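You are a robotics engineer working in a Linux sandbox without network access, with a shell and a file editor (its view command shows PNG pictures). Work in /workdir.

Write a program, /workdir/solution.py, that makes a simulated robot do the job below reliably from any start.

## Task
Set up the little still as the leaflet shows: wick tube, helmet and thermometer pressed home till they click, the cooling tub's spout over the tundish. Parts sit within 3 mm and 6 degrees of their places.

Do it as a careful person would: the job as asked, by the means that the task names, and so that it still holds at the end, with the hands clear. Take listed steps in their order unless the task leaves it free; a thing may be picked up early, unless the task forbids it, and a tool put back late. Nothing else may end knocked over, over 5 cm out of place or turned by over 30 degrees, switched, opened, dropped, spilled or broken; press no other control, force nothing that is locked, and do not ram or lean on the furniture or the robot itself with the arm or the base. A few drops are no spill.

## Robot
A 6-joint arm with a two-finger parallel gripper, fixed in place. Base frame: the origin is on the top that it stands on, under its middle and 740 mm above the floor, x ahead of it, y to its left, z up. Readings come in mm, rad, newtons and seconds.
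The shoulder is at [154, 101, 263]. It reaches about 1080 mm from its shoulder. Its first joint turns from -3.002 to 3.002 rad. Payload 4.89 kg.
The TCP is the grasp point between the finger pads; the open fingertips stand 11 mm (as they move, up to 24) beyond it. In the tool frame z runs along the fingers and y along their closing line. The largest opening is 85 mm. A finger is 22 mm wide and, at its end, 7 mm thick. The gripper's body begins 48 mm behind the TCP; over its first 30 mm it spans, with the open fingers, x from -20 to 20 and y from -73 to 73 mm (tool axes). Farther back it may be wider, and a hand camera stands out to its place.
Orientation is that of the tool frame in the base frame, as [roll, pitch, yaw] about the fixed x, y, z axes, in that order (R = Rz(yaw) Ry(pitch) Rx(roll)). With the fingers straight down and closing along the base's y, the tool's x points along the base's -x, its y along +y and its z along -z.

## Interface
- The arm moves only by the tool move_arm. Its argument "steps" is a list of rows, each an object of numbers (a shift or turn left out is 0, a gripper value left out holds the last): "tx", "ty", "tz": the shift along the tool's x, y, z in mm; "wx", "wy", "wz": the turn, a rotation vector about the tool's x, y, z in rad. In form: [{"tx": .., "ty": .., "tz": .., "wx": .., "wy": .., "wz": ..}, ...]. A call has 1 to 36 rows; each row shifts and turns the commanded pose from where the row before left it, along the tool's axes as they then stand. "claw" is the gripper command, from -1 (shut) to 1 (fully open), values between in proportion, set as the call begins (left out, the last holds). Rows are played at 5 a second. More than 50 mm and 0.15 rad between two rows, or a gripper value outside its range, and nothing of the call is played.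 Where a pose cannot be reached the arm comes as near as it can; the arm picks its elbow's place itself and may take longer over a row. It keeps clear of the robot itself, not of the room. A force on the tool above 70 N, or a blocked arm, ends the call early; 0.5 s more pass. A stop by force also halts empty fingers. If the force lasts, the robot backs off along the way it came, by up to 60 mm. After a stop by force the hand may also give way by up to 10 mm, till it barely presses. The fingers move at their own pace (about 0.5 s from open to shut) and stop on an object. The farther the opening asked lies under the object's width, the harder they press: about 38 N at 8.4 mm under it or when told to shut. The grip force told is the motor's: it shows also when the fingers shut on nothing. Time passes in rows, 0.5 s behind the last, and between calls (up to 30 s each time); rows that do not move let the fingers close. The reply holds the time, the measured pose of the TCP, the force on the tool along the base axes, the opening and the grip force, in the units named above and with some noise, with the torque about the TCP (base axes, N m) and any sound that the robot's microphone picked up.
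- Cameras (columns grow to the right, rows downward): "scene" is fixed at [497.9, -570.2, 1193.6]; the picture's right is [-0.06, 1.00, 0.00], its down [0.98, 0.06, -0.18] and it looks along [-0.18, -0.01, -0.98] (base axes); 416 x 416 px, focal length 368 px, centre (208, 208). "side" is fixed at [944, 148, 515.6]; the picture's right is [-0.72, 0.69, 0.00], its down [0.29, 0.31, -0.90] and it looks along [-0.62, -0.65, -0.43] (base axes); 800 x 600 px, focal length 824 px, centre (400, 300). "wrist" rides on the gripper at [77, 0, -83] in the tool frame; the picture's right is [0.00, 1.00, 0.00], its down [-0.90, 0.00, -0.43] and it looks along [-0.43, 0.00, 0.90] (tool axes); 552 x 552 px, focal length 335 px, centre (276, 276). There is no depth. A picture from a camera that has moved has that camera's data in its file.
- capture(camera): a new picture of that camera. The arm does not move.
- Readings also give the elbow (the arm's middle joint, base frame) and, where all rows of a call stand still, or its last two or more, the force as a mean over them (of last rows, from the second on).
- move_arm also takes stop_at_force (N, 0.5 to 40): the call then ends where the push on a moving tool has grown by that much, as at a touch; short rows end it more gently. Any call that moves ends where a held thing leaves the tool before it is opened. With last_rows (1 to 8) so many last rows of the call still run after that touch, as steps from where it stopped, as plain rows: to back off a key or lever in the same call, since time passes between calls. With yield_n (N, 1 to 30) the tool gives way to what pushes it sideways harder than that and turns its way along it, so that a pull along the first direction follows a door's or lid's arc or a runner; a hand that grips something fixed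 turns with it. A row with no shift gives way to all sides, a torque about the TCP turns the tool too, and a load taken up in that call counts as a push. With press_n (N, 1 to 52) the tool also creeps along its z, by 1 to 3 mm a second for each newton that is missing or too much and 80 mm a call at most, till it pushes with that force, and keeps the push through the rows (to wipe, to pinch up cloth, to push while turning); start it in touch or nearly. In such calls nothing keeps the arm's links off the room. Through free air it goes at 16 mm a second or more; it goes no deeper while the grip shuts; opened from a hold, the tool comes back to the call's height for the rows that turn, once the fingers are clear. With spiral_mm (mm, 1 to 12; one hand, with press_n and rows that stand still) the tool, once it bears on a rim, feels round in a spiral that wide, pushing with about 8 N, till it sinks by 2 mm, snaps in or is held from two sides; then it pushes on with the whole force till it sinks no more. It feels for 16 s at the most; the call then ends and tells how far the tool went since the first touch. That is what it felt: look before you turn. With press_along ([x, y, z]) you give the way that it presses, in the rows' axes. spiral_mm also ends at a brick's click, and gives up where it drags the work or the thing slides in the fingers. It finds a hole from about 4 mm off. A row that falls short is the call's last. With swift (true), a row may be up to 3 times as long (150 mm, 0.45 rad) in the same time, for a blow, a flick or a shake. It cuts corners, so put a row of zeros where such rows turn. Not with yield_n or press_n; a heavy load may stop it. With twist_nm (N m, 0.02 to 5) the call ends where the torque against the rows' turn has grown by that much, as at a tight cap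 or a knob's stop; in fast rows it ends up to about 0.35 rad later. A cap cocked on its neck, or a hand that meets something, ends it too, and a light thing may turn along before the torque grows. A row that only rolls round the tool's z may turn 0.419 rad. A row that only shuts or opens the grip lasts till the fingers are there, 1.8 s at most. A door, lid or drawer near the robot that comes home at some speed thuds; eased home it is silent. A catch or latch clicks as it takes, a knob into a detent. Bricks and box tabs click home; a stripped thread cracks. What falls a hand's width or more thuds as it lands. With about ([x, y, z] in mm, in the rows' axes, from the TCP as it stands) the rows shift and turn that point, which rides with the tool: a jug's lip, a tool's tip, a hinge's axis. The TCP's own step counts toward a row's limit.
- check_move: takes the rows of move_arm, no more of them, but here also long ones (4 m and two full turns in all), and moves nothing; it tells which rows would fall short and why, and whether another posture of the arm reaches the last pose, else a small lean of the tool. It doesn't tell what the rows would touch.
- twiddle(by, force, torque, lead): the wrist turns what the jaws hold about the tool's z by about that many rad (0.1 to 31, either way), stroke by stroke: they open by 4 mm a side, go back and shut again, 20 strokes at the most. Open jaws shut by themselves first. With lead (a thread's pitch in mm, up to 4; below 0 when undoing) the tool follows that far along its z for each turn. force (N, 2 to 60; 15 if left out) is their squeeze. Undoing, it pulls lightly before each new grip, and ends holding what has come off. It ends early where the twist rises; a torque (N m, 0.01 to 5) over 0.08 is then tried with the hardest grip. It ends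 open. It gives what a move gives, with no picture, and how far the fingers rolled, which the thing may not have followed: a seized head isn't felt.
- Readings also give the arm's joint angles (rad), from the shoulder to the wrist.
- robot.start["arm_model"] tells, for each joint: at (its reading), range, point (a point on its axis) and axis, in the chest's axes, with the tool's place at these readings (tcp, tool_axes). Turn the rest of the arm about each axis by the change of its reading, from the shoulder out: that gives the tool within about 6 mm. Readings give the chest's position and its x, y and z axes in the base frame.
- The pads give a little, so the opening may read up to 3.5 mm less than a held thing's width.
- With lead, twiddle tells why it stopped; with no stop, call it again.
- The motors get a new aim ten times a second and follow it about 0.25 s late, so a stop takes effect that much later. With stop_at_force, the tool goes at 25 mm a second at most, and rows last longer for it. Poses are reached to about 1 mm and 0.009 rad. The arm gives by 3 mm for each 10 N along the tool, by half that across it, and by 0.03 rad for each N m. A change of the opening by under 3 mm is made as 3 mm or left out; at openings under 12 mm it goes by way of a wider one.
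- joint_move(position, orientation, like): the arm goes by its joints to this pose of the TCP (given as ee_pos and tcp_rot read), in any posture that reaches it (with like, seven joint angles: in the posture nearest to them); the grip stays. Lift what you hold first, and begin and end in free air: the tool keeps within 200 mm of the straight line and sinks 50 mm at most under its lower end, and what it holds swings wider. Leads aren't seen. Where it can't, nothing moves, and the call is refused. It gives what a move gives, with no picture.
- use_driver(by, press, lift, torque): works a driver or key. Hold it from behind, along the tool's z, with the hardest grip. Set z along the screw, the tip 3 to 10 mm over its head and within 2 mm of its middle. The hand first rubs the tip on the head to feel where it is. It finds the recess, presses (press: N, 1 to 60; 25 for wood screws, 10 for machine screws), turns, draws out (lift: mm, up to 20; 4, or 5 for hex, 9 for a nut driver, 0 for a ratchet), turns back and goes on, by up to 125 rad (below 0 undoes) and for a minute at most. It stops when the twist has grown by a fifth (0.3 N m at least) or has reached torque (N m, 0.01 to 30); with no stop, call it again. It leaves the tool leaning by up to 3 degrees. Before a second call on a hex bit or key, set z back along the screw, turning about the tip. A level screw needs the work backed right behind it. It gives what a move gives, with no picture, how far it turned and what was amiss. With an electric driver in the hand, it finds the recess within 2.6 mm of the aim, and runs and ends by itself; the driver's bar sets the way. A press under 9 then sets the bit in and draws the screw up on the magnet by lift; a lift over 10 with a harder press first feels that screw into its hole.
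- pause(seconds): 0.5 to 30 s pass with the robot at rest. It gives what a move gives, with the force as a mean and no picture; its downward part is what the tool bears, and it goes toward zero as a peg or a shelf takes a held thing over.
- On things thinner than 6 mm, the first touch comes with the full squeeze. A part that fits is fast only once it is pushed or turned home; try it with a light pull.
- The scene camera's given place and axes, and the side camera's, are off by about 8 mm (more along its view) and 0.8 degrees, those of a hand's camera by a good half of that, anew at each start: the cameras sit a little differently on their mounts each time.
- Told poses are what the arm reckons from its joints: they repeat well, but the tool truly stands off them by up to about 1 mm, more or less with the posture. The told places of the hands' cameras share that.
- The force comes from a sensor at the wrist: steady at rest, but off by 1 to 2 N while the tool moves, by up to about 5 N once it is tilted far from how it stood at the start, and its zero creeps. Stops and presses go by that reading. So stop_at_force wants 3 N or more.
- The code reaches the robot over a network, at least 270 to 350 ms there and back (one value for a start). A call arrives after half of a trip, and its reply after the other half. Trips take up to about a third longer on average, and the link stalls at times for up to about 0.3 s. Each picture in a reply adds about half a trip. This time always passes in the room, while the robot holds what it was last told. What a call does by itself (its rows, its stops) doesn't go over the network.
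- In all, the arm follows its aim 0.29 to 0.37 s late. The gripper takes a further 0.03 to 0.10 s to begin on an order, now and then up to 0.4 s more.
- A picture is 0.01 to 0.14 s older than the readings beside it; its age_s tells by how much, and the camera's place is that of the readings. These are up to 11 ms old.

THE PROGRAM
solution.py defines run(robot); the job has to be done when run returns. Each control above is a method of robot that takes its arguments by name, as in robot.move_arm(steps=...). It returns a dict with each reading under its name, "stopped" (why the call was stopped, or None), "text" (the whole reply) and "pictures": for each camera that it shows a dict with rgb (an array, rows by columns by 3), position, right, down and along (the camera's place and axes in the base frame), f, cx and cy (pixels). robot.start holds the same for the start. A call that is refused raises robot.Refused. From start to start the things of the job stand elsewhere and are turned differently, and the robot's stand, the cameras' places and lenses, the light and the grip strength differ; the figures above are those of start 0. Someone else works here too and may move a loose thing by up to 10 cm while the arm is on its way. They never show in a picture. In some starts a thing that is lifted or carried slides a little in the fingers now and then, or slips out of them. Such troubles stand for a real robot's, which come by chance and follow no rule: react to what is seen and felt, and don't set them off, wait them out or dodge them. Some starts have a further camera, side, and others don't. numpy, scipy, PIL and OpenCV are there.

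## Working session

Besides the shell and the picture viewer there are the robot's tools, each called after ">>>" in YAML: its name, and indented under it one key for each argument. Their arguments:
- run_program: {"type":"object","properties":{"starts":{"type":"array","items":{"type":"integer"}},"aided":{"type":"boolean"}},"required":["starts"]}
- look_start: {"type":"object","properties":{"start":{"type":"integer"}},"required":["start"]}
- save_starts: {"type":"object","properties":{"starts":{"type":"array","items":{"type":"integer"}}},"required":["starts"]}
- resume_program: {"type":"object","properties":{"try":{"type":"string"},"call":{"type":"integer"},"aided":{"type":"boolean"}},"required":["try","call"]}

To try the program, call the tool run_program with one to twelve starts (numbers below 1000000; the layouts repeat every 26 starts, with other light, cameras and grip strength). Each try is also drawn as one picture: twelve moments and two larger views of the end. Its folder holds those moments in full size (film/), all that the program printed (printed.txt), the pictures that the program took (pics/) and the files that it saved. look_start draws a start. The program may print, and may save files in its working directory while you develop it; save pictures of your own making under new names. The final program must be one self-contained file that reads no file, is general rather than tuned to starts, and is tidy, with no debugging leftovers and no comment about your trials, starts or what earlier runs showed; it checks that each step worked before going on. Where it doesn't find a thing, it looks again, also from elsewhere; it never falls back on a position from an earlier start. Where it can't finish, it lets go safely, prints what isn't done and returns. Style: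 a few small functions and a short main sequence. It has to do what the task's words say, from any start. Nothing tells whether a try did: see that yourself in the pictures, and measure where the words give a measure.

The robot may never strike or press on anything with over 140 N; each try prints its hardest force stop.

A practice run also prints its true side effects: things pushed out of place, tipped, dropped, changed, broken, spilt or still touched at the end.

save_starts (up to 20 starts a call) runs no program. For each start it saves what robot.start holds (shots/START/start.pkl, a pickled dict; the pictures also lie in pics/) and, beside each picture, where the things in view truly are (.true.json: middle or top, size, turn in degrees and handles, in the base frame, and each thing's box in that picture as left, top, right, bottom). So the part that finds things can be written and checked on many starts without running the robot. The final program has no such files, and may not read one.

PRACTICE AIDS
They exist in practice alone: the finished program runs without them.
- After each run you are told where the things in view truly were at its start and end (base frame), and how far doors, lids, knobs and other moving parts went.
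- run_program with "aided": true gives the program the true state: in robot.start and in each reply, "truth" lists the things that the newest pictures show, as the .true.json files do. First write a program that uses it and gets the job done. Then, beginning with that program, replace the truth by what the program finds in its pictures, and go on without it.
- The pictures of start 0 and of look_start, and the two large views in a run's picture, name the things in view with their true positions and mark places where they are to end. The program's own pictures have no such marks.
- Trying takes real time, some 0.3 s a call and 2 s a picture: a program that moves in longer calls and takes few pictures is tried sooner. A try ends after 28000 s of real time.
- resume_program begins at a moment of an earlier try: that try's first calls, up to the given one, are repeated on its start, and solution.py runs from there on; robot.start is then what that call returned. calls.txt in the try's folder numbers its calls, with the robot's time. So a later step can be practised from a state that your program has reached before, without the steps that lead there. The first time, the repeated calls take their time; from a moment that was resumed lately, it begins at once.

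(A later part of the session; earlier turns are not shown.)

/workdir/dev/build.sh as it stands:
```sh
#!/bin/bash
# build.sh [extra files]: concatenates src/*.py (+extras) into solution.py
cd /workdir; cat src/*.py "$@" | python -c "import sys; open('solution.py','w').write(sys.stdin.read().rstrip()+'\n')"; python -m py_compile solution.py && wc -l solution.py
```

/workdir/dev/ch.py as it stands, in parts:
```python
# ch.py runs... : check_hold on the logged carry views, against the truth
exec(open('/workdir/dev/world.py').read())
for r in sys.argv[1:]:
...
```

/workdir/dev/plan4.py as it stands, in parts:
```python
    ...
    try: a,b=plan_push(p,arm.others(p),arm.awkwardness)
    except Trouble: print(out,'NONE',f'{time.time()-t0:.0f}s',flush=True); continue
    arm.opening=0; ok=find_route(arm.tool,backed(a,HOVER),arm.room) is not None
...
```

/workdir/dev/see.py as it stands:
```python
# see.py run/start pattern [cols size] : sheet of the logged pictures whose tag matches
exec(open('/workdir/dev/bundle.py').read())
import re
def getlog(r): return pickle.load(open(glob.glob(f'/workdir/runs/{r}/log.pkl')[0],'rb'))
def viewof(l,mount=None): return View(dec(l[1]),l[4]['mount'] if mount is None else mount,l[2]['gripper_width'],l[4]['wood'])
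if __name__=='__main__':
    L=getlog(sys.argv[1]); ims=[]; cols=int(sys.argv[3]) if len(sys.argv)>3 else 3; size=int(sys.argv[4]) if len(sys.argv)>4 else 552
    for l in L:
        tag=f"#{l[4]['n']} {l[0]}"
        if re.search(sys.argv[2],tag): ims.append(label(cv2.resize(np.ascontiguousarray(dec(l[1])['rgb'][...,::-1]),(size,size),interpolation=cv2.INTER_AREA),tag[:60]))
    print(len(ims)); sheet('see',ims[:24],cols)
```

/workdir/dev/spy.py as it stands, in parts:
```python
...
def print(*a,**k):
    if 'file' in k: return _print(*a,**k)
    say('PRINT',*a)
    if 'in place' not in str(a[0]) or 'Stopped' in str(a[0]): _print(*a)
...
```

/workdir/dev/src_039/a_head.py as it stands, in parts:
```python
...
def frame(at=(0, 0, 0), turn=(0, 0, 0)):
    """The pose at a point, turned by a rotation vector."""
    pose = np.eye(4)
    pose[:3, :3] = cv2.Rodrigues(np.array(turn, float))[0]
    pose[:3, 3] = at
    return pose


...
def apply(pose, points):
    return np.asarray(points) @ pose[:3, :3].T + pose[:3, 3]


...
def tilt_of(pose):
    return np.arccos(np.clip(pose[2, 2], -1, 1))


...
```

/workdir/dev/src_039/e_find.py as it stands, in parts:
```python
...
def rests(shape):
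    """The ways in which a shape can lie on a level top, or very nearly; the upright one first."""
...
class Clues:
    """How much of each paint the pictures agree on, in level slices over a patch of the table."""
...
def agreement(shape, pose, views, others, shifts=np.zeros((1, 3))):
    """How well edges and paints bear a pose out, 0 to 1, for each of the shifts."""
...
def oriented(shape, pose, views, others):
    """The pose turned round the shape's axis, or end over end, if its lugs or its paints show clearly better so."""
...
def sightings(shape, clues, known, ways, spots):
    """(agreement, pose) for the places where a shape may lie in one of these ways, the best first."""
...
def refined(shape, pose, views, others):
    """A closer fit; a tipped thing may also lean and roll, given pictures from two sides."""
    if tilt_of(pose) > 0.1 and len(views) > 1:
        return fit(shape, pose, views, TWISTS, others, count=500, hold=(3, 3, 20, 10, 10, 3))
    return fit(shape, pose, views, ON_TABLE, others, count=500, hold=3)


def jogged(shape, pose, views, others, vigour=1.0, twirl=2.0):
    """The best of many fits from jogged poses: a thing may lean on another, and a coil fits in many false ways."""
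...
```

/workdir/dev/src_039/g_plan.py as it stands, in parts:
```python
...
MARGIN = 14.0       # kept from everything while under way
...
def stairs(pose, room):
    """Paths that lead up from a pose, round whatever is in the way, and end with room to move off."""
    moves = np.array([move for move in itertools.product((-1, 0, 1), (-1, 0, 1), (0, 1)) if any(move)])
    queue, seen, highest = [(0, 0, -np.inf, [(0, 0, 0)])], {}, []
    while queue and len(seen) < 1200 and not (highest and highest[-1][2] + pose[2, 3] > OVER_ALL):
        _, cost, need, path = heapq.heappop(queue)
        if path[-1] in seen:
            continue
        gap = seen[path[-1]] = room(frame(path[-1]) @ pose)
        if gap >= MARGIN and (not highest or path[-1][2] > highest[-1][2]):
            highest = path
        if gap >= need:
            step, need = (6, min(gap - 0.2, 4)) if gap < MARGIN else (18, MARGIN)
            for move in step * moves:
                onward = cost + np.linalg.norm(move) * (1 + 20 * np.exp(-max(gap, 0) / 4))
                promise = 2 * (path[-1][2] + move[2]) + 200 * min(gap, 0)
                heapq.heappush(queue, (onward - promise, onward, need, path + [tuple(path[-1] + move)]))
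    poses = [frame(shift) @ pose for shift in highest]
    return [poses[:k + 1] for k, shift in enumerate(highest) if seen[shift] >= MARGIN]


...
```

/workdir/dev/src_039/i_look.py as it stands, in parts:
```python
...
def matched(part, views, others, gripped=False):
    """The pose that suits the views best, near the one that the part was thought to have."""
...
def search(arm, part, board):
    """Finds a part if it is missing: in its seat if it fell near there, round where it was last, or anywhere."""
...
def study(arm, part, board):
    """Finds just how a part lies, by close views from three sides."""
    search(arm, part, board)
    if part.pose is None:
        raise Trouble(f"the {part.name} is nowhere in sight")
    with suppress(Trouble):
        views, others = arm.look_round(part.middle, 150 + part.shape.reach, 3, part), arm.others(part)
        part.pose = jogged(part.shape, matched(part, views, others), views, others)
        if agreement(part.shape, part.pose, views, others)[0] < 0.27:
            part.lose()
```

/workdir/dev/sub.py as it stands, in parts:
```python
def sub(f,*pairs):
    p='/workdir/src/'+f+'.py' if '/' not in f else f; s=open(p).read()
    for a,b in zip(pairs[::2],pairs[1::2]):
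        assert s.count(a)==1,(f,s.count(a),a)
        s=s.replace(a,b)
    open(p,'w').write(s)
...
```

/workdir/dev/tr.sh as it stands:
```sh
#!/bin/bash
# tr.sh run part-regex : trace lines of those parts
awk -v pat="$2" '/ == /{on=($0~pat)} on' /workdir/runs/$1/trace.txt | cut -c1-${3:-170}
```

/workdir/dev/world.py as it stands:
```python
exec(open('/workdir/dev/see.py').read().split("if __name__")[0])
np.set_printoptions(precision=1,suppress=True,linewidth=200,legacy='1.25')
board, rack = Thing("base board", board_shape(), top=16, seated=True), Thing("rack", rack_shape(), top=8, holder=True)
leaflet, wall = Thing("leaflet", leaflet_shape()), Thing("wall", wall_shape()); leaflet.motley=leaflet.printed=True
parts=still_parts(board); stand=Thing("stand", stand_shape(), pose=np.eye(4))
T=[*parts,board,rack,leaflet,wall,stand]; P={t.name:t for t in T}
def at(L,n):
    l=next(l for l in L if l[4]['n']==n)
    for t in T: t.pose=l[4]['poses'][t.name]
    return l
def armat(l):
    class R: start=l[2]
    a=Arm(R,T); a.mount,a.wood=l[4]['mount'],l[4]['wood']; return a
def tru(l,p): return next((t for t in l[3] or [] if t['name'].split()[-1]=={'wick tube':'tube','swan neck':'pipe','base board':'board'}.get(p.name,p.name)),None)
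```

```bash
cd /workdir && export OMP_NUM_THREADS=1 OPENBLAS_NUM_THREADS=1; python dev/table.py '029*' '031*' '034*'; for s in 181 184 185 190; do dev/tr.sh 039_start$s 'boiler|trivet' 200; done
```

```text
              burner        tube      trivet      boiler       sieve      helmet     thermom        pipe        worm         tub       flask     tundish
029_130   0.4 -2.0    0.4 -2.0    0.4 -1.0    0.4 -2.0    0.4 -2.0    0.4 -2.0    0.4 -2.0    1.1 -1.0    1.4  1.0t1  0.4 -0.2   -0.6 -0.0    0.4 -0.0  
029_131   1.4 -0.0    1.4 -0.0   -0.6 -0.0    0.4 -1.0    1.4 -0.0    0.4 -1.0    0.4 -0.0t1  1.1 -0.0    0.4  0.0    0.4 -0.2    0.4  1.0    0.4  1.0  
029_132   0.4 -1.0    0.4 -1.0    1.4 -1.0    2.4 -1.0    2.4 -2.0    2.4 -1.0    2.4 -1.0t1  3.1 -1.0    1.4 -1.0t1  1.4 -1.2    0.4  0.0    0.4  0.0  
029_133  -0.6 -1.0   -0.6 -1.0    0.4 -1.0    0.4 -1.0    0.4 -1.0    0.4 -1.0    1.4 -1.0    1.1 -0.0    0.4 -0.0    0.4 -0.2    1.4 -1.0    1.4 -1.0  
029_136   0.4  1.0    0.4  1.0    0.4 -0.0    0.4  1.0    0.4  1.0    0.4  1.0    0.4 -0.0t1  0.1 -0.0    0.4  1.0   -0.6  0.8    0.4  0.0    0.4  0.0  
029_139   0.4 -0.0    0.4 -0.0    0.4 -0.0    1.4 -0.0    1.4 -0.0    1.4 -0.0    0.4 -0.0t1  0.1 -1.0    0.4 -0.0t1  0.4 -0.2   -0.6 -0.0   -0.6 -0.0t1
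029_141  -0.6  0.0   -0.6  0.0    0.4 -1.0    1.4  0.0    1.4  0.0    1.4  0.0    0.4 -1.0    0.1 -1.0    1.4  0.0    0.4 -0.2    0.4  0.0    0.4  0.0  
029_142   0.4 -1.0    0.4 -1.0    1.4  0.0    2.4 -1.0    2.4 -1.0    2.4 -1.0    2.4 -1.0t1  2.1 -1.0    1.4 -2.0    1.4 -1.2    1.4 -1.0    1.4 -1.0  
#126 == trivet 355.8 try 0 err [-1.5  0.4  0. ] tilt 0.0/0 yaw 0.3
#126   plan_move cost 2.3 w 14.5 lift 14 lean 15/15 at [ 315.3 -885.4   79.8]
#131   locate 0.56 moved [0.8 0.4 0. ] err [-0.7  0.8  0. ] tilt 0.0/0 yaw 0.2
#137   locate 0.48 moved [-0.  -0.2  0. ] err [-0.7  0.6  0. ] tilt 0.0/0 yaw 0.3
#143   locate 0.46 moved [-0.1  0.5  0. ] err [-0.8  0.1  0. ] tilt 0.0/0 yaw 0.2
#144   take width 13.2 F [-1.9  0.1 -1.9]
#157   carry True calls 13 38s
#158   held_pose 0.24->0.29 d 0.3 a 0.2 err [-2.2 -1.1  0.1] tilt 0.3/0 yaw -0.0
#158   sighted base board [0.  0.2] + [0.1 0.1]
#163   lower True [-0.  -0.7 -0.3] F [ 0.2  0.  -0.1]
#165   press clicked False sank [-0.2  0.  -0.1] calls 2 F [-0.7 -1.   9.2]
#171   seat True [-0.1 -0.8 -0.4] F [0.2 0.3 5. ]
#176   misfit trivet 0.32 score 0.57 crown [ 0.2  0.5 -0.6] err [-0.9  0.7 -0.6] tilt 0.6/0 yaw -0.9
#176   sighted trivet [0. 0.] + [0.1 0.1]
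#176 PRINT trivet: in place
#176 == boiler 465.1 try 0 err [-1.6  0.9  0. ] tilt 0.0/0
#176   plan_move cost 0.7 w 56 lift 14 lean 0/0 at [ 122.4 -542.1   78.6]
#180   locate 0.66 moved [0.3 0.1 0. ] err [-1.3  1.1  0. ] tilt 0.0/0
#186   locate 0.53 moved [ 0.1 -0.   0. ] err [-1.2  1.1  0. ] tilt 0.0/0
#192   locate 0.54 moved [-0.1 -0.3  0. ] err [-1.3  0.8  0. ] tilt 0.0/0
#193   take width 55.2 F [ 0.   0.3 -3. ]
#197   carry True calls 4 16s
#198   held_pose 0.53->0.54 d 0.2 a 0.0 err [-1.1 -0.5 -0.6] tilt 0.3/0
#198   sighted trivet [-0.1  0.1] + [0.1 0. ]
#203   lower True [-0.2  0.1 -0.6] F [-0.1  0.1  0.4]
#205   press clicked False sank [ 0.1 -0.3 -0.1] calls 2 F [-0.8  2.1 11.5]
#208   seat True [-0.3  0.1 -0.8] F [0.5 0.3 5.8]
#213   misfit boiler 0.37 score 0.72 crown [-0.1  1.1 -0.3] err [-1.3  0.5 -0.3] tilt 0.2/0
#213   sighted boiler [0. 0.] + [ 0.  -0.1]
#213 PRINT boiler: in place
#110 == trivet 313.9 try 0 err [0.6 0.8 0. ] tilt 0.0/0 yaw -0.2
#110   plan_move cost 1.4 w 14.5 lift 14 lean 15/15 at [ 304.9 -910.8   79.8]
#115   locate 0.51 moved [ 0.8 -0.1  0. ] err [1.4 0.7 0. ] tilt 0.0/0 yaw -0.6
#121   locate 0.46 moved [-0.1 -0.1  0. ] err [1.3 0.6 0. ] tilt 0.0/0 yaw -0.5
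#125   locate 0.42 moved [-0.1  0.5  0. ] err [0.2 1.1 0. ] tilt 0.0/0 yaw 0.0
#126   take width 13.2 F [-0.9  0.3 -1.9]
#133   carry True calls 7 31s
#134   held_pose 0.28->0.38 d 1.0 a 0.4 err [ 0.2  0.5 -0.5] tilt 0.1/0 yaw 0.0
#134   sighted base board [-0.  -0.2] + [0.  0.1]
#139   lower True [ 0.4 -0.5 -0.6] F [-0.6 -1.1  0.2]
#141   press clicked False sank [ 0.3 -0.2  0. ] calls 2 F [-1.5  2.4 11.1]
#145   seat True [ 0.1 -0.5 -0.6] F [ 1.5 -1.4  4.4]
#150   misfit trivet 0.43 score 0.50 crown [-0.5 -0.3 -0.5] err [-0.1  1.  -0.5] tilt 1.7/0 yaw 0.2
#150   sighted trivet [0. 0.] + [0.5 0.5]
#150 PRINT trivet: in place
#150 == boiler 406.4 try 0 err [0.3 0.3 0. ] tilt 0.0/0
#150   plan_move cost 0.8 w 56 lift 14 lean 0/0 at [ 401.3 -778.7   78.6]
#154   locate 0.66 moved [ 0.2 -0.2  0. ] err [0.4 0.2 0. ] tilt 0.0/0
#160   locate 0.61 moved [ 0. -0.  0.] err [0.5 0.1 0. ] tilt 0.0/0
#166   locate 0.60 moved [1.  0.1 0. ] err [0.5 1.3 0. ] tilt 0.0/0
#167   take width 56.0 F [-0.9  0.2 -1.5]
#171   carry True calls 4 17s
#172   held_pose 0.50->0.56 d 0.5 a 0.1 err [ 0.3  0.8 -0.3] tilt 0.7/1
#172   sighted trivet [ 0.1 -0.2] + [0.2 0.3]
#177   lower True [ 0.2 -0.1 -0.6] F [-0.2 -0.9  0.5]
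#179   press clicked False sank [ 0.1 -0.1 -0.1] calls 2 F [ 1.8  0.  11.9]
#184   seat True [-0.6  0.3 -1.1] F [ 0.  -0.7  3.2]
#189   misfit boiler 0.19 score 0.71 crown [-0.5  0.3 -0.2] err [ 0.2  1.  -0.2] tilt 0.1/0
#189   sighted boiler [0. 0.] + [0.1 0.1]
#189 PRINT boiler: in place
#157 == trivet 467.8 try 0 err [0.3 1.  0. ] tilt 0.0/0 yaw 0.5
#157   plan_move cost 3.3 w 14.5 lift 14 lean 15/15 at [ 297.1 -941.5   79.8]
#161   locate 0.56 moved [ 0.4 -0.2  0. ] err [0.8 0.8 0. ] tilt 0.0/0 yaw 0.4
#167   locate 0.48 moved [ 0.  -0.1  0. ] err [0.8 0.7 0. ] tilt 0.0/0 yaw 0.4
#173   locate 0.46 moved [ 0.6 -0.8  0. ] err [ 0.4 -0.1  0. ] tilt 0.0/0 yaw 0.2
#174   take width 13.6 F [ 1.4  0.7 -1.8]
#180   held_pose (transit) 0.09->0.45 d 5.5 a 4.6 err [-1.   0.4 -0.7] tilt 4.6/4 yaw -0.7
#181   carry True calls 7 28s
#182   held_pose 0.09->0.45 d 5.5 a 4.7 err [-0.2  0.4 -0.1] tilt 4.6/4 yaw -0.8
#182   sighted base board [-0.1 -0.1] + [ 0.1 -0.1]
#187   lower True [ 0.9 -0.5 -1.6] F [-0.6 -0.5  1.1]
#189   press clicked False sank [-0.1  0.4  0. ] calls 2 F [-1.2  2.3 12.2]
#194   seat True [ 0.4 -0.2 -1.7] F [-0.7 -0.7  4.2]
#199   misfit trivet 0.17 score 0.50 crown [ 0.1  0.5 -0.1] err [-0.1  0.6 -0.1] tilt 0.3/0 yaw 0.2
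#199   sighted trivet [0. 0.] + [ 0.  -0.1]
#199 PRINT trivet: in place
#199 == boiler 559.1 try 0 err [-0.1  0.1  0. ] tilt 0.0/0
#199   plan_move cost 0.9 w 56 lift 14 lean 0/0 at [ 303.9 -806.9   78.6]
#203   locate 0.62 moved [-0.1  0.2  0. ] err [-0.1  0.3  0. ] tilt 0.0/0
#209   locate 0.61 moved [0.  0.2 0. ] err [-0.1  0.5  0. ] tilt 0.0/0
#215   locate 0.56 moved [0.3 0.4 0. ] err [ 0.2 -0.   0. ] tilt 0.0/0
#216   take width 55.2 F [ 1.2  0.2 -2.8]
#221   carry True calls 5 20s
#222   held_pose 0.54->0.56 d 0.1 a 0.0 err [ 0.3  1.4 -0.1] tilt 0.2/0
#222   sighted trivet [0.  0.1] + [0.  0.1]
#227   lower True [-0.6 -0.2 -0.3] F [ 0.  -0.1  1.2]
#229   press clicked False sank [ 0.1 -0.2 -0.2] calls 2 F [-0.2  0.  10. ]
#233   seat True [ 0.8 -0.  -0.7] F [ 0.9 -0.2  3.1]
#238   misfit boiler 0.10 score 0.66 crown [ 0.3  0.1 -0.3] err [ 0.2  0.8 -0.3] tilt 0.2/0
#238   sighted boiler [0. 0.] + [0.  0.1]
#238 PRINT boiler: in place
#123 == trivet 343.1 try 0 err [-0.2 -0.4  0. ] tilt 0.0/0 yaw -0.2
#123   plan_move cost 0.7 w 14.5 lift 14 lean 0/0 at [ 276.6 -824.5   80.3]
#127   locate 0.61 moved [ 0.2 -0.3  0. ] err [ 0.  -0.7  0. ] tilt 0.0/0 yaw -0.3
#133   locate 0.56 moved [-0.  0.  0.] err [ 0.  -0.7  0. ] tilt 0.0/0 yaw 0.1
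#139   locate 0.52 moved [ 0.5 -0.3  0. ] err [-0.5  0.1  0. ] tilt 0.0/0 yaw 0.3
#140   take width 12.7 F [ 0.7  0.3 -2.7]
#147   carry True calls 7 30s
#148   held_pose 0.29->0.49 d 1.7 a 0.4 err [ 0.3 -1.6 -1.8] tilt 0.8/0 yaw -0.0
#148   sighted base board [-0.1 -0.1] + [-0.1  0. ]
#153   lower True [ 0.4  0.1 -1.5] F [ 0.  -0.6  0.8]
#155   press clicked False sank [-0.3 -0.2 -0.2] calls 2 F [ 0.4 -0.8 11. ]
#157   seat True [-0.1 -0.1 -1.7] F [1.3 0.  5.1]
#162   misfit trivet 0.18 score 0.59 crown [-0.3  0.3 -0.3] err [-0.2 -0.3 -0.3] tilt 0.2/0 yaw 0.4
#162   sighted trivet [0. 0.] + [-0.  0.]
#162 PRINT trivet: in place
#162 == boiler 432.4 try 0 err [-0.4 -0.   0. ] tilt 0.0/0
#162   plan_move cost 0.8 w 56 lift 14 lean 0/0 at [ 282.6 -696.    78.6]
#167   locate 0.70 moved [ 0.2 -0.1  0. ] err [-0.2 -0.1  0. ] tilt 0.0/0
#173   locate 0.61 moved [-0. -0.  0.] err [-0.2 -0.1  0. ] tilt 0.0/0
#179   locate 0.59 moved [-0.6  0.8  0. ] err [-0.8 -0.3  0. ] tilt 0.0/0
#180   take width 55.9 F [ 0.5  0.2 -2.6]
#186   carry True calls 6 21s
#187   held_pose 0.57->0.59 d 0.3 a 0.2 err [-0.8 -0.7 -0.2] tilt 0.3/0
#187   sighted trivet [-0.  -0.1] + [0.1 0. ]
#192   lower True [-0.2 -0.  -0.1] F [-0.7  0.   0.4]
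#195   press clicked False sank [ 0.2 -0.4 -0.2] calls 3 F [-1.2  0.3 15.7]
#198   seat True [-0.4  0.1 -0.5] F [ 0.  -0.3  3.5]
#203   misfit boiler 0.21 score 0.71 crown [-0.6  0.1 -0.2] err [-0.4 -0.1 -0.2] tilt 0.5/0
#203   sighted boiler [0. 0.] + [ 0.1 -0.1]
#203 PRINT boiler: in placeTraceback (most recent call last):
  File "/workdir/dev/table.py", line 9, in <module>
    p=next(x for l in L for x in l[3] or [] if 'pipe' in x['name']); ch=np.array(L[0][2]['chest axes']); yaw=np.round(np.radians(p['yaw'])/(np.pi/2))*np.pi/2+heading(ch[0])
StopIteration
```

```bash
cd /workdir && export OMP_NUM_THREADS=1 OPENBLAS_NUM_THREADS=1; cat src/c_parts.py; cat dev/see.py; cat dev/sub.py
```

```text
# ---------------------------------------------------------------- the still's parts

ROUND = 24
BURNER_RING, PEDESTAL, FLASK_RING = (-72.5, 12.8, 0), (87.5, 12.8, 0), (87.5, -47.2, 0)


def ring(inner, outer, low, high, paint, at=(0, 0, 0), chamfer=1.0):
    profile = [(outer, low), (outer, high), (inner + chamfer, high), (inner, high - chamfer), (inner, low)]
    return lathe(profile, paint, at)


def threefold(radius):
    return [(radius * np.cos(a), radius * np.sin(a), 0) for a in np.radians((90, 210, 330))]


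def board_shape():
    screws = [lathe([(4.1, 16), (4.1, 17.7), (0, 17.7)], PALE, (x, y, 0))
              for x in (-125.6, 125.6) for y in (-65.5, 65.5)]
    sockets = [ring(3.8, 7.9, 16, 25, BRASS, np.add(at, BURNER_RING)) for at in threefold(46)]
    pedestal = lathe([(20.8, 16), (12.7, 28), (12.7, 88.4), (33.6, 88.4), (33.6, 99), (31.1, 99), (29.6, 97.5),
                      (29.6, 92.3), (0, 92.3)], [BROWN] * 2 + [BRASS] * 6, PEDESTAL)
    return Shape(slab(274.5, 153.6, 16.2, BROWN, bevel=1.2), pedestal, *screws, *sockets,
                 ring(23.1, 27, 16, 22, BRASS, BURNER_RING), ring(19.4, 23.1, 16, 22, BRASS, FLASK_RING))


def rack_shape():
    sockets = [ring(outer - 4.5, outer, 8, top, WOOD, (x, -59.8, 0))
               for x, outer, top in ((-4, 7.2, 19), (51, 8.9, 13), (101, 8.4, 19), (169, 8.2, 18.5))]
    return Shape(slab(219, 105, 8, WOOD, frame((86, -32, 0)), 0.5, 1.5), *sockets,
                 ring(5, 9.7, 8, 58, WOOD), ring(5, 9.7, 8, 27.5, WOOD, (160, 0, 0)))


def leaflet_shape():
    sheet = frame((0, -96.5, 0), (1.083, 0, 0)) @ frame((0, 151, -3))
    plan = slab(110, 66, 1, COPPER, sheet @ frame((141, -101.5, 3)), step=3)
    prop = slab(390, 256, 3, PALE, frame((0, 68, 127), (1.77, 0, 0)), step=3)
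    return Shape(slab(420, 302, 3, PALE, sheet, step=3), slab(420, 193, 2, PALE, step=3), plan, prop)


def stand_shape():
    """The robot's own plate, foot and mast."""
    return Shape(slab(280, 359, 38, DARK, frame((13, -39, 66)), step=5),
                 lathe([(135, 0), (135, 66)], DARK, step=5),
                 lathe([(85, 100), (85, 340), (0, 340)], DARK, (60, 0, 0), step=5),
                 lathe([(27, 100), (27, 800), (0, 800)], DARK, (-85, -180, 0), step=5))


def wall_shape():
    return Shape(slab(2000, 20, 700, PALE, step=12))


def burner_shape():
    return Shape(lathe([(0, 0), (21, 0), (22, 1), (22, 20), (9.6, 26.5), (9.6, 31), (5.5, 31), (4.5, 29.6),
                        (4.5, 24), (0, 24)], PALE))


def wick_shape():
    return Shape(lathe([(0, 0), (3, 0), (4, 1), (4, 5.4), (8, 5.4), (8, 14.8), (2.8, 14.8), (2.8, 19), (0, 19)],
                       [BRASS] * 6 + [PALE] * 2, step=0.5))


def trivet_shape():
    legs = [lathe([(0, 0), (2, 0), (3, 1), (3, 62)], DARK, at) for at in threefold(46)]
    return Shape(lathe([(37, 62), (50, 62), (50, 70), (39, 70), (37, 68), (37, 62)], DARK), *legs)


def boiler_shape():
    return Shape(lathe([(0, 0), (34, 0), (36, 2), (36, 6), (45.5, 6), (49, 16), (49, 24.4), (49.6, 25), (49, 25.6),
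                        (48.5, 36), (42, 48), (28, 57), (28, 72), (24.5, 72), (23, 70.5), (23, 54), (20, 54),
                        (20, 40), (0, 20)], COPPER))


def sieve_shape():
    return Shape(lathe([(0, 0), (22, 0), (22, 3), (2.9, 3), (2.9, 20.4), (6, 20.4), (6, 31), (0, 31)], PALE))


def helmet_shape():
    return Shape(lathe([(0, 0), (21, 0), (22.4, 1.5), (22.4, 8), (25, 8), (28.5, 16), (29.6, 24), (27.5, 34),
                        (21.8, 44.2), (10.1, 52.5), (10.1, 70), (8, 70), (5, 66.8), (5, 52), (0, 52)],
                       [COPPER] * 9 + [BRASS] * 5))


def flask_shape():
    return Shape(lathe([(0, 0), (17.8, 0), (18, 1.5), (18, 26), (9, 36.3), (9, 44), (4.8, 44), (4.8, 30),
                        (0, 30)], GREEN))


def tundish_shape():
    return Shape(lathe([(0, 0), (2.7, 0), (3.7, 1.5), (3.7, 12.8), (15.2, 22.6), (15.2, 31.1), (13.3, 31.1),
                        (13.3, 23.5), (1.7, 12.3), (0, 12.3)], [PALE] * 5 + [BLUE] + [PALE] * 3, step=0.6))


def tub_shape():
    body = lathe([(0, 0), (28, 0), (29, 1), (29, 68), (26.9, 68), (26.9, 6), (26.3, 4.3), (25, 3.3), (23, 3), (0, 3)],
                 [BLUE] * 3 + [PALE] + [BLUE] * 5)
    spout = tube([(29, 0, 16.2), (54.6, 0, 14.8), (58.4, 0, 13.3), (59.8, 0, 10), (59.8, 0, 5.2)], 3, BRASS)
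    return Shape(body, spout, ring(3.5, 8.5, 3, 10.5, BRASS, chamfer=2.4))


def worm_shape():
    turns = np.linspace(0, 4, 49)
    helix = np.c_[18.1 * np.cos(2 * np.pi * turns), 18.1 * np.sin(2 * np.pi * turns), 13.6 + 9.9 * turns]
    collar = lathe([(0, 58), (3, 58), (3, 63.3), (10.1, 63.3), (10.1, 84), (8, 84), (5, 80.8), (5, 66), (0, 66)],
                   [COPPER] * 2 + [BRASS] * 6)
    return Shape(collar, tube([(0, 0, 10.8), *helix, (0, 0, 58.5)], 2.8, COPPER, UP),
                 lathe([(0, 0), (2, 0), (3, 1), (3, 12), (0, 13)], COPPER))


def pipe_shape():
    head = lathe([(0, 0), (3.5, 0), (4.3, 1), (4.3, 32.5), (7.5, 32.5), (7.5, 57.5), (4, 57.5), (2.5, 55.8),
                  (2.5, 46.5), (0, 46.5)], [COPPER] * 3 + [BRASS] * 6)
    bend = [(6, 0, 38.8), (60, 0, 42.7), (150.8, 0, 22.7), (156.5, 0, 18.5), (160, 0, 10.8), (160, 0, -31.5)]
    return Shape(head, tube(bend, 4.35, COPPER))


def thermometer_shape():
    return Shape(lathe([(0, 0), (1.4, 0), (2, 0.8), (2, 11), (14, 14), (14, 24), (0, 24)], PALE, step=0.6))


@dataclass(eq=False)
class Thing:
    """Something on the table; for a part, also how it is held and where it belongs."""
    name: str
    shape: Shape
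    grips: list = ()            # (pose whose y is the closing line, width, drawback)
    base: "Thing" = None        # what it is put on
    seat: tuple = (0, 0, 0)     # where its foot belongs, in the base's frame
    entry: float = 0.0          # how deep it sinks into its seat
    slack: float = 3.0          # if it first bears higher over its seat than this, it is on a rim
    fold: int = ROUND           # in how many turns about its axis it fits
    facing: float = 0.0         # its turn on its base
    bridges_to: "Thing" = None  # what takes its other end
    clicks: bool = False
    wobbly: bool = False        # whether it can lean in its seat
    top: float = 0.0            # the height of its flat top, if parts may lie on it
    holder: bool = False        # whether loose parts may stand in its sockets
    motley: bool = False        # whether it shows in many paints, being printed or glossy
    pose: np.ndarray = None
    lost_at: np.ndarray = None  # where it was last, while its pose is not known
    seated: bool = False
    tries: int = 0

    @property
    def middle(self):
        return apply(self.pose, self.shape.middle)

    @property
    def foot(self):
        """The spot on the table under its middle."""
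        return self.middle * (1, 1, 0)

    @property
    def crown(self):
        """The top of its axis, in its own frame."""
        return UP * (self.shape.middle[2] + self.shape.half[2])

    @property
    def due(self):
        """Whether all that it is to rest on is in place."""
        return all(host.seated for host in (self.base, self.bridges_to) if host)

    @property
    def home(self):
        """The pose in which it belongs."""
        at = apply(self.base.pose, self.seat)
        toward = self.bridges_to.home[:3, 3] - at if self.bridges_to else self.base.pose[:3, 0]
        return frame(at) @ spin(heading(toward) + self.facing)

    @property
    def home_middle(self):
        return apply(self.home, self.shape.middle)

    def lose(self):
        self.lost_at, self.pose = self.middle, None

    def likenesses(self, pose):
        """The poses that are as good as this one."""
        return np.array([pose @ spin(2 * np.pi * k / self.fold) for k in range(self.fold)])

    def nearest(self, pose, wanted):
        """Of the poses that are as good as this one, the one nearest to the wanted one."""
        turn = heading((inverse(pose) @ wanted)[:3, 0])
        return pose @ spin(turn if self.fold == ROUND else turn - wrap(turn, 2 * np.pi / self.fold))


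def waist(height, width, drawback=0.0, turn=0.0):
    """A grip across a part's axis."""
    return frame((0, 0, height), (0, 0, turn)), width, drawback


def ends(length, drawback=6.0):
    """A grip along a part's axis."""
    return frame((0, 0, length / 2), (np.pi / 2, 0, 0)), length, drawback


def ring_grips():
    """Grips on the trivet's ring: across it, or from over and under it between the legs."""
    across = [(spin(turn) @ frame((0, 42.8, 66)) @ spin(flip), 14.5, 0)
              for turn in all_round(15)[:8] for flip in (0, np.pi)]
    flat = [(spin(turn) @ frame((0, 43.5, 66), (flip, 0, 0)), 8, 4)
            for turn in np.radians((30, 60, 90)) for flip in (-np.pi / 2, np.pi / 2)]
    return across + flat


def bend_grips():
    """Grips along the swan neck's tube."""
    places = ((62, 42.2, 0, 0), (44, 41.5, -0.07, 0.3), (80, 38.3, 0.217, 0.5), (120, 29.5, 0.217, 3))
    return [(frame((x, 0, z), (0, slope, 0)) @ spin(flip) @ frame(turn=(roll, 0, 0)) @ pitch(np.pi / 2), 8.8, drawback)
            for x, z, slope, drawback in places for flip in (0, np.pi) for roll in all_round(90 if slope else 180)]


def still_parts(board):
    """The parts in the leaflet's order."""
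    spout_in_sight = [waist(54, 58, 1.5 + 1.5 * np.cos(turn), turn) for turn in all_round(15)]
    burner = Thing("burner", burner_shape(), [waist(14, 44), ends(31)], board, (*BURNER_RING[:2], 16), 6)
    wick = Thing("wick tube", wick_shape(), [waist(9.8, 16), ends(19)], burner, (0, 0, 26), 5, clicks=True)
    trivet = Thing("trivet", trivet_shape(), ring_grips(), board, (*BURNER_RING[:2], 16), 9, fold=3)
    boiler = Thing("boiler", boiler_shape(), [waist(66, 56), waist(3, 72, 12)], trivet, (0, 0, 64), 6)
    sieve = Thing("sieve", sieve_shape(), [waist(26, 12), waist(1.5, 44, 8)], boiler, (0, 0, 54), 18)
    helmet = Thing("helmet", helmet_shape(), [waist(62, 20), waist(24, 59, 2)], boiler, (0, 0, 62), 23, 6, clicks=True)
    flask = Thing("flask", flask_shape(), [waist(19, 36), ends(44)], board, (*FLASK_RING[:2], 16), 6)
    tundish = Thing("tundish", tundish_shape(), [waist(26, 30)], flask, (0, 0, 30), 14, wobbly=True)
    tub = Thing("tub", tub_shape(), spout_in_sight, board, (*PEDESTAL[:2], 92), 7,
                fold=1, facing=-np.pi / 2, motley=True)
    worm = Thing("worm", worm_shape(), [waist(75, 20.4), waist(33, 42, 2)], tub, (0, 0, 4), 65, wobbly=True)
    pipe = Thing("swan neck", pipe_shape(), bend_grips(), helmet, (0, 0, 51.5), 18, 6,
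                 fold=1, bridges_to=worm, wobbly=True)
    thermometer = Thing("thermometer", thermometer_shape(), [waist(19, 28)], pipe, (0, 0, 46.5), 11, 9.5, clicks=True)
    return [burner, wick, trivet, boiler, sieve, helmet, flask, tundish, tub, worm, pipe, thermometer]


# see.py run/start pattern [cols size] : sheet of the logged pictures whose tag matches
exec(open('/workdir/dev/bundle.py').read())
import re
def getlog(r): return pickle.load(open(glob.glob(f'/workdir/runs/{r}/log.pkl')[0],'rb'))
def viewof(l,mount=None): return View(dec(l[1]),l[4]['mount'] if mount is None else mount,l[2]['gripper_width'],l[4]['wood'])
if __name__=='__main__':
    L=getlog(sys.argv[1]); ims=[]; cols=int(sys.argv[3]) if len(sys.argv)>3 else 3; size=int(sys.argv[4]) if len(sys.argv)>4 else 552
    for l in L:
        tag=f"#{l[4]['n']} {l[0]}"
        if re.search(sys.argv[2],tag): ims.append(label(cv2.resize(np.ascontiguousarray(dec(l[1])['rgb'][...,::-1]),(size,size),interpolation=cv2.INTER_AREA),tag[:60]))
    print(len(ims)); sheet('see',ims[:24],cols)
def sub(f,*pairs):
    p='/workdir/src/'+f+'.py' if '/' not in f else f; s=open(p).read()
    for a,b in zip(pairs[::2],pairs[1::2]):
        assert s.count(a)==1,(f,s.count(a),a)
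        s=s.replace(a,b)
    open(p,'w').write(s)
def between(f,a,b=None):
    s=open('/workdir/src/'+f+'.py').read(); i=s.index(a); return s[i:s.index(b,i)] if b else s[i:]
```

```bash
cd /workdir && export OMP_NUM_THREADS=1 OPENBLAS_NUM_THREADS=1; python - <<'E'
exec(open('dev/sub.py').read())
sub('g_plan',"onward = cost + np.linalg.norm(move) * (1 + 20 * np.exp(-max(gap, 0) / 4))","onward = cost + np.linalg.norm(move) * (1 + (gap < MARGIN) + 20 * np.exp(-max(gap, 0) / 4))")
E
cat > /tmp/st.py <<'E'
exec(open('/workdir/dev/world.py').read())
import time
for run in sys.argv[1:]:
  for d in sorted(glob.glob(f'/workdir/runs/{run}')):
    name=d.split('/')[-1]
    try: L=getlog(name)
    except Exception: continue
    i=0
    while i<len(L)-2:
        if all(':look_at<look_round<study' in l[0] for l in L[i:i+3]):
            l=at(L,L[i+2][4]['n']); part=P[l[0].split(':')[0]]
            for t in T: t.seated=t.name in l[4]['seated']
            views=[viewof(x) for x in L[i:i+3]]; others=[t for t in T if t.pose is not None and t is not part]
            t=next((tru(x,part) for x in L[i:i+3][::-1] if tru(x,part)),None)
            def rep(p): return f"{agreement(part.shape,p,views,others)[0]:.2f} tilt {np.degrees(tilt_of(p)):.0f} err {t and np.linalg.norm(apply(p,part.shape.middle)-t['centre']).round(1)}"
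            m=matched(part,views,others); t0=time.time()
            fr=sightings(part.shape,Clues(views,frame(part.foot),(30,30),3,others),others,rests(part.shape),1)
            f=fr and refined(part.shape,oriented(part.shape,fr[0][1],views,others),views,others)
            print(name,l[4]['n'],part.name,'true',t and t['tilt'],'| matched',rep(m),'| fresh',len(fr) and rep(f),f'{time.time()-t0:.0f}s',flush=True)
            i+=3
        else: i+=1
E
(timeout 560 python /tmp/st.py '031*' '039*' > /tmp/st1.txt 2>&1 &) ; timeout 560 python /tmp/st.py '034*' '029*' > /tmp/st2.txt 2>&1; sleep 5; cat /tmp/st1.txt /tmp/st2.txt
```

```text
031_start143 79 burner true 0 | matched 0.67 tilt 0 err 1.1 | fresh 0.68 tilt 0 err 1.1 1s
031_start143 260 sieve true 0 | matched 0.74 tilt 0 err 0.7 | fresh 0.74 tilt 0 err 0.7 1s
031_start144 255 helmet true 0 | matched 0.78 tilt 0 err 1.1 | fresh 0.78 tilt 0 err 1.1 2s
031_start144 422 worm true 90 | matched 0.51 tilt 90 err 0.9 | fresh 0.50 tilt 90 err 1.0 3s
031_start148 418 tub true 90 | matched 0.78 tilt 90 err 0.5 | fresh 0.77 tilt 90 err 0.6 3s
031_start148 450 tub true 90 | matched 0.81 tilt 89 err 1.1 | fresh 0.81 tilt 89 err 1.0 4s
031_start151 156 trivet true 180 | matched 0.66 tilt 180 err 1.1 | fresh 0.14 tilt 68 err 14.1 3s
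031_start151 190 trivet true 87 | matched 0.25 tilt 98 err 9.8 | fresh 0.64 tilt 87 err 1.3 3s
031_start152 408 tub true 0 | matched 0.50 tilt 0 err 0.7 | fresh 0.16 tilt 90 err 69.8 5s
031_start152 424 worm true 90 | matched 0.54 tilt 90 err 1.6 | fresh 0.54 tilt 90 err 1.6 3s
031_start152 491 worm true 90 | matched 0.55 tilt 90 err 1.5 | fresh 0.47 tilt 90 err 2.8 3s
031_start153 153 trivet true None | matched 0.65 tilt 180 err None | fresh 0.65 tilt 180 err None 3s
031_start153 189 trivet true 79 | matched 0.23 tilt 82 err 3.9 | fresh 0.23 tilt 82 err 3.9 3s
031_start153 339 helmet true 0 | matched 0.78 tilt 0 err 0.8 | fresh 0.78 tilt 0 err 0.8 1s
031_start153 473 tundish true 60 | matched 0.62 tilt 60 err 1.4 | fresh 0.62 tilt 60 err 1.4 1s
031_start153 644 thermometer true 180 | matched 0.73 tilt 180 err 1.1 | fresh 0.73 tilt 180 err 1.1 1s
031_start153 678 thermometer true 90 | matched 0.48 tilt 90 err 0.6 | fresh 0.48 tilt 90 err 0.6 1s
031_start153 739 thermometer true 90 | matched 0.46 tilt 90 err 0.8 | fresh 0.45 tilt 90 err 0.8 1s
031_start153 801 thermometer true 90 | matched 0.48 tilt 90 err 0.5 | fresh 0.47 tilt 90 err 0.5 1s
031_start153 862 thermometer true 48 | matched 0.18 tilt 78 err 1.3 | fresh 0.62 tilt 49 err 0.9 1s
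031_start155 456 worm true 90 | matched 0.63 tilt 90 err 1.3 | fresh 0.61 tilt 90 err 1.3 3s
031_start155 491 worm true 90 | matched 0.57 tilt 91 err 0.9 | fresh 0.57 tilt 90 err 1.6 3s
039_start181 479 worm true 0 | matched 0.50 tilt 0 err 1.1 | fresh 0.48 tilt 0 err 1.3 3s
039_start181 539 worm true 0 | matched 0.49 tilt 0 err 1.1 | fresh 0.50 tilt 0 err 1.2 3s
039_start182 131 trivet true 0 | matched 0.60 tilt 0 err 1.3 | fresh 0.14 tilt 0 err 13.7 3s
039_start185 112 wick tube true 0 | matched 0.79 tilt 0 err 1.0 | fresh 0.79 tilt 0 err 1.0 1s
039_start185 457 worm true 30 | matched 0.50 tilt 30 err 1.2 | fresh 0.33 tilt 36 err 1.3 3s
039_start186 430 worm true 90 | matched 0.56 tilt 90 err 1.3 | fresh 0.49 tilt 90 err 1.8 3s
039_start186 462 worm true 90 | matched 0.54 tilt 90 err 1.5 | fresh 0.54 tilt 90 err 1.4 4s
039_start186 559 thermometer true 48 | matched 0.56 tilt 49 err 1.5 | fresh 0.56 tilt 49 err 1.5 1s
039_start189 122 wick tube true 0 | matched 0.75 tilt 0 err 1.1 | fresh 0.75 tilt 0 err 1.1 1s
039_start189 281 sieve true 0 | matched 0.76 tilt 0 err 1.2 | fresh 0.77 tilt 0 err 1.2 1s
039_start189 513 worm true 90 | matched 0.55 tilt 90 err 1.9 | fresh 0.59 tilt 90 err 1.7 5s
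039_start190 345 tundish true 60 | matched 0.61 tilt 61 err 0.8 | fresh 0.61 tilt 61 err 0.8 1s
039_start190 467 worm true 90 | matched 0.52 tilt 90 err 1.0 | fresh 0.52 tilt 90 err 0.9 4s
039_start190 566 thermometer true 47 | matched 0.73 tilt 48 err 0.5 | fresh 0.73 tilt 48 err 0.4 1s
034_start159 211 boiler true 0 | matched 0.70 tilt 0 err 1.2 | fresh 0.26 tilt 0 err 8.8 2s
034_start159 447 tub true 90 | matched 0.81 tilt 90 err 1.0 | fresh 0.81 tilt 90 err 0.8 5s
034_start159 474 tub true 90 | matched 0.74 tilt 90 err 3.4 | fresh 0.78 tilt 90 err 1.0 3s
034_start159 502 tub true 90 | matched 0.77 tilt 89 err 1.3 | fresh 0.74 tilt 90 err 0.9 3s
034_start159 532 tub true 90 | matched 0.80 tilt 89 err 1.1 | fresh 0.79 tilt 90 err 1.1 3s
034_start159 563 tub true 90 | matched 0.81 tilt 90 err 1.2 | fresh 0.81 tilt 90 err 0.9 4s
034_start159 592 tub true 90 | matched 0.81 tilt 89 err 1.4 | fresh 0.81 tilt 90 err 1.0 3s
034_start159 622 tub true 90 | matched 0.69 tilt 90 err 30.3 | fresh 0.82 tilt 90 err 0.9 3s
034_start159 649 tub true 90 | matched 0.67 tilt 90 err 29.1 | fresh 0.78 tilt 90 err 1.0 3s
034_start159 676 tub true 90 | matched 0.70 tilt 90 err 2.6 | fresh 0.81 tilt 90 err 1.4 3s
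034_start159 702 tub true 90 | matched 0.69 tilt 90 err 30.6 | fresh 0.83 tilt 90 err 1.2 3s
034_start159 730 tub true 90 | matched 0.70 tilt 90 err 29.2 | fresh 0.83 tilt 90 err 1.0 3s
034_start160 119 wick tube true 141 | matched 0.64 tilt 141 err 1.4 | fresh 0.64 tilt 141 err 1.4 1s
034_start160 153 wick tube true 47 | matched 0.73 tilt 48 err 0.5 | fresh 0.73 tilt 48 err 0.5 1s
034_start160 236 trivet true 69 | matched 0.62 tilt 69 err 0.8 | fresh 0.59 tilt 69 err 0.8 4s
034_start160 294 boiler true 0 | matched 0.76 tilt 0 err 0.6 | fresh 0.24 tilt 0 err 7.5 1s
034_start160 545 worm true 90 | matched 0.50 tilt 90 err 1.2 | fresh 0.48 tilt 90 err 1.9 3s
034_start160 590 worm true 90 | matched 0.60 tilt 90 err 1.1 | fresh 0.53 tilt 90 err 0.8 3s
034_start160 677 thermometer true 48 | matched 0.59 tilt 49 err 0.8 | fresh 0.60 tilt 49 err 0.8 1s
034_start163 221 sieve true 0 | matched 0.77 tilt 0 err 1.5 | fresh 0.77 tilt 0 err 1.5 0s
034_start163 298 helmet true 0 | matched 0.79 tilt 0 err 1.3 | fresh 0.79 tilt 0 err 1.3 1s
034_start163 468 worm true 90 | matched 0.54 tilt 90 err 1.4 | fresh 0.63 tilt 90 err 1.4 3s
034_start166 103 wick tube true 90 | matched 0.51 tilt 89 err 1.1 | fresh 0.51 tilt 90 err 1.1 1s
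034_start166 141 wick tube true 47 | matched 0.72 tilt 48 err 1.6 | fresh 0.73 tilt 48 err 1.5 1s
034_start170 402 worm true 90 | matched 0.51 tilt 90 err 0.8 | fresh 0.52 tilt 90 err 0.8 3s
034_start170 433 worm true 90 | matched 0.60 tilt 90 err 1.0 | fresh 0.53 tilt 90 err 0.9 3s
034_start178 159 trivet true 69 | matched 0.58 tilt 68 err 1.7 | fresh 0.57 tilt 68 err 1.6 2s
034_start178 197 trivet true 69 | matched 0.59 tilt 68 err 1.2 | fresh 0.59 tilt 68 err 1.2 2s
034_start178 280 trivet true 69 | matched 0.23 tilt 68 err 5.1 | fresh 0.26 tilt 68 err 5.9 4s
034_start178 550 trivet true None | matched 0.64 tilt 180 err None | fresh 0.64 tilt 180 err None 3s
034_start178 586 trivet true 80 | matched 0.25 tilt 83 err 4.7 | fresh 0.39 tilt 82 err 2.1 4s
034_start178 886 boiler true 0 | matched 0.07 tilt 0 err 19.0 | fresh 0.71 tilt 0 err 0.6 1s
034_start178 1138 boiler true 0 | matched 0.71 tilt 0 err 0.6 | fresh 0.27 tilt 0 err 8.0 1s
034_start179 141 trivet true 0 | matched 0.67 tilt 0 err 1.3 | fresh 0.65 tilt 0 err 1.3 4s
034_start179 264 sieve true 0 | matched 0.85 tilt 0 err 1.5 | fresh 0.85 tilt 0 err 1.5 0s
034_start179 551 thermometer true 180 | matched 0.78 tilt 179 err 0.8 | fresh 0.78 tilt 179 err 0.8 1s
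034_start179 587 thermometer true 90 | matched 0.43 tilt 95 err 2.0 | fresh 0.51 tilt 89 err 1.7 1s
034_start180 173 trivet true 0 | matched 0.58 tilt 0 err 0.9 | fresh 0.58 tilt 0 err 0.9 4s
034_start180 469 worm true 90 | matched 0.59 tilt 90 err 1.4 | fresh 0.57 tilt 90 err 1.4 3s
029_start130 110 wick tube true 46 | matched 0.69 tilt 47 err 1.4 | fresh 0.69 tilt 48 err 1.5 1s
029_start130 144 wick tube true 47 | matched 0.76 tilt 48 err 0.9 | fresh 0.79 tilt 48 err 0.9 1s
029_start131 133 wick tube true 90 | matched 0.40 tilt 90 err 0.6 | fresh 0.40 tilt 90 err 0.6 1s
029_start131 166 wick tube true 46 | matched 0.67 tilt 48 err 0.7 | fresh 0.69 tilt 48 err 0.6 1s
029_start131 318 trivet true 0 | matched 0.36 tilt 7 err 4.2 | fresh 0.50 tilt 0 err 1.0 4s
029_start131 394 trivet true 0 | matched 0.37 tilt 7 err 4.2 | fresh 0.50 tilt 0 err 0.7 6s
029_start133 411 worm true 30 | matched 0.41 tilt 30 err 1.2 | fresh 0.29 tilt 36 err 1.4 5s
029_start136 62 burner true 0 | matched 0.67 tilt 0 err 0.5 | fresh 0.67 tilt 0 err 0.5 1s
029_start136 169 trivet true 0 | matched 0.54 tilt 0 err 0.2 | fresh 0.09 tilt 0 err 14.2 5s
```

```bash
cd /workdir && export OMP_NUM_THREADS=1 OPENBLAS_NUM_THREADS=1; python - <<'E'
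exec(open('dev/sub.py').read())
sub('i_look',"""        part.pose = jogged(part.shape, matched(part, views, others), views, others)
        if agreement""","""        clues = Clues(views, frame(part.foot), (20 + part.shape.reach,) * 2, 3, others)
        afresh = [replace(part, pose=pose) for _, pose in sightings(part.shape, clues, others, rests(part.shape), 1)]
        poses = [matched(guess, views, others) for guess in (part, *afresh[:1])]
        best = max(poses, key=lambda pose: agreement(part.shape, pose, views, others)[0])
        part.pose = jogged(part.shape, best, views, others)
        if agreement""")
s=open('/tmp/st.py').read()
s=s.replace("(30,30)","(20+part.shape.reach,)*2").replace("refined(part.shape,oriented(part.shape,fr[0][1],views,others),views,others)","matched(replace(part,pose=fr[0][1]),views,others)")
open('/tmp/st.py','w').write(s)
E
(timeout 560 python /tmp/st.py '031*' '039*' > /tmp/st1.txt 2>&1 &) ; timeout 560 python /tmp/st.py '034*' '029*' > /tmp/st2.txt 2>&1; sleep 5; cat /tmp/st1.txt /tmp/st2.txt | python -c "
import sys,re
n=0
for l in sys.stdin:
    m=re.search(r'matched (\S+).*fresh (\S+)',l); n+=1
    if not m or abs(float(m[1])-float(m[2]))>0.08: print(l,end='')
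print(n)"
```

```text
031_start151 190 trivet true 87 | matched 0.25 tilt 98 err 9.8 | fresh 0.64 tilt 87 err 1.4 3s
031_start152 408 tub true 0 | matched 0.50 tilt 0 err 0.7 | fresh 0.19 tilt 90 err 71.0 3s
031_start152 491 worm true 90 | matched 0.55 tilt 90 err 1.5 | fresh 0.47 tilt 90 err 2.8 4s
031_start153 862 thermometer true 48 | matched 0.18 tilt 78 err 1.3 | fresh 0.62 tilt 49 err 0.9 1s
039_start185 457 worm true 30 | matched 0.50 tilt 30 err 1.2 | fresh 0.33 tilt 36 err 1.3 5s
034_start159 502 tub true 90 | matched 0.77 tilt 89 err 1.3 | fresh 0.69 tilt 92 err 2.2 3s
034_start159 622 tub true 90 | matched 0.69 tilt 90 err 30.3 | fresh 0.80 tilt 90 err 1.0 4s
034_start159 649 tub true 90 | matched 0.67 tilt 90 err 29.1 | fresh 0.78 tilt 90 err 1.0 3s
034_start159 676 tub true 90 | matched 0.70 tilt 90 err 2.6 | fresh 0.81 tilt 90 err 0.9 3s
034_start159 702 tub true 90 | matched 0.69 tilt 90 err 30.6 | fresh 0.83 tilt 90 err 1.2 4s
034_start159 730 tub true 90 | matched 0.70 tilt 90 err 29.2 | fresh 0.83 tilt 90 err 1.0 4s
034_start160 545 worm true 90 | matched 0.50 tilt 90 err 1.2 | fresh 0.26 tilt 90 err 2.4 3s
034_start178 280 trivet true 69 | matched 0.23 tilt 68 err 5.1 | fresh 0.59 tilt 68 err 1.2 5s
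034_start178 586 trivet true 80 | matched 0.25 tilt 83 err 4.7 | fresh 0.38 tilt 82 err 2.1 3s
034_start178 886 boiler true 0 | matched 0.07 tilt 0 err 19.0 | fresh 0.71 tilt 0 err 0.6 1s
034_start179 587 thermometer true 90 | matched 0.43 tilt 95 err 2.0 | fresh 0.51 tilt 89 err 1.7 1s
029_start131 318 trivet true 0 | matched 0.36 tilt 7 err 4.2 | fresh 0.53 tilt 0 err 1.0 6s
029_start131 394 trivet true 0 | matched 0.37 tilt 7 err 4.2 | fresh 0.52 tilt 0 err 0.7 5s
029_start133 411 worm true 30 | matched 0.41 tilt 30 err 1.2 | fresh 0.29 tilt 36 err 1.4 7s
84
```

```bash
cd /workdir && python dev/lint.py <(cat src/*.py) | grep -v "unused local"; cp -r src dev/src_040 && dev/build.sh dev/spy.py
```

```text
undefined set()
unused set()
unused attrs set() set()
lines >120: 0 max 120
long functions [('planner', 29), ('low_way', 25)]
2369 solution.py
```

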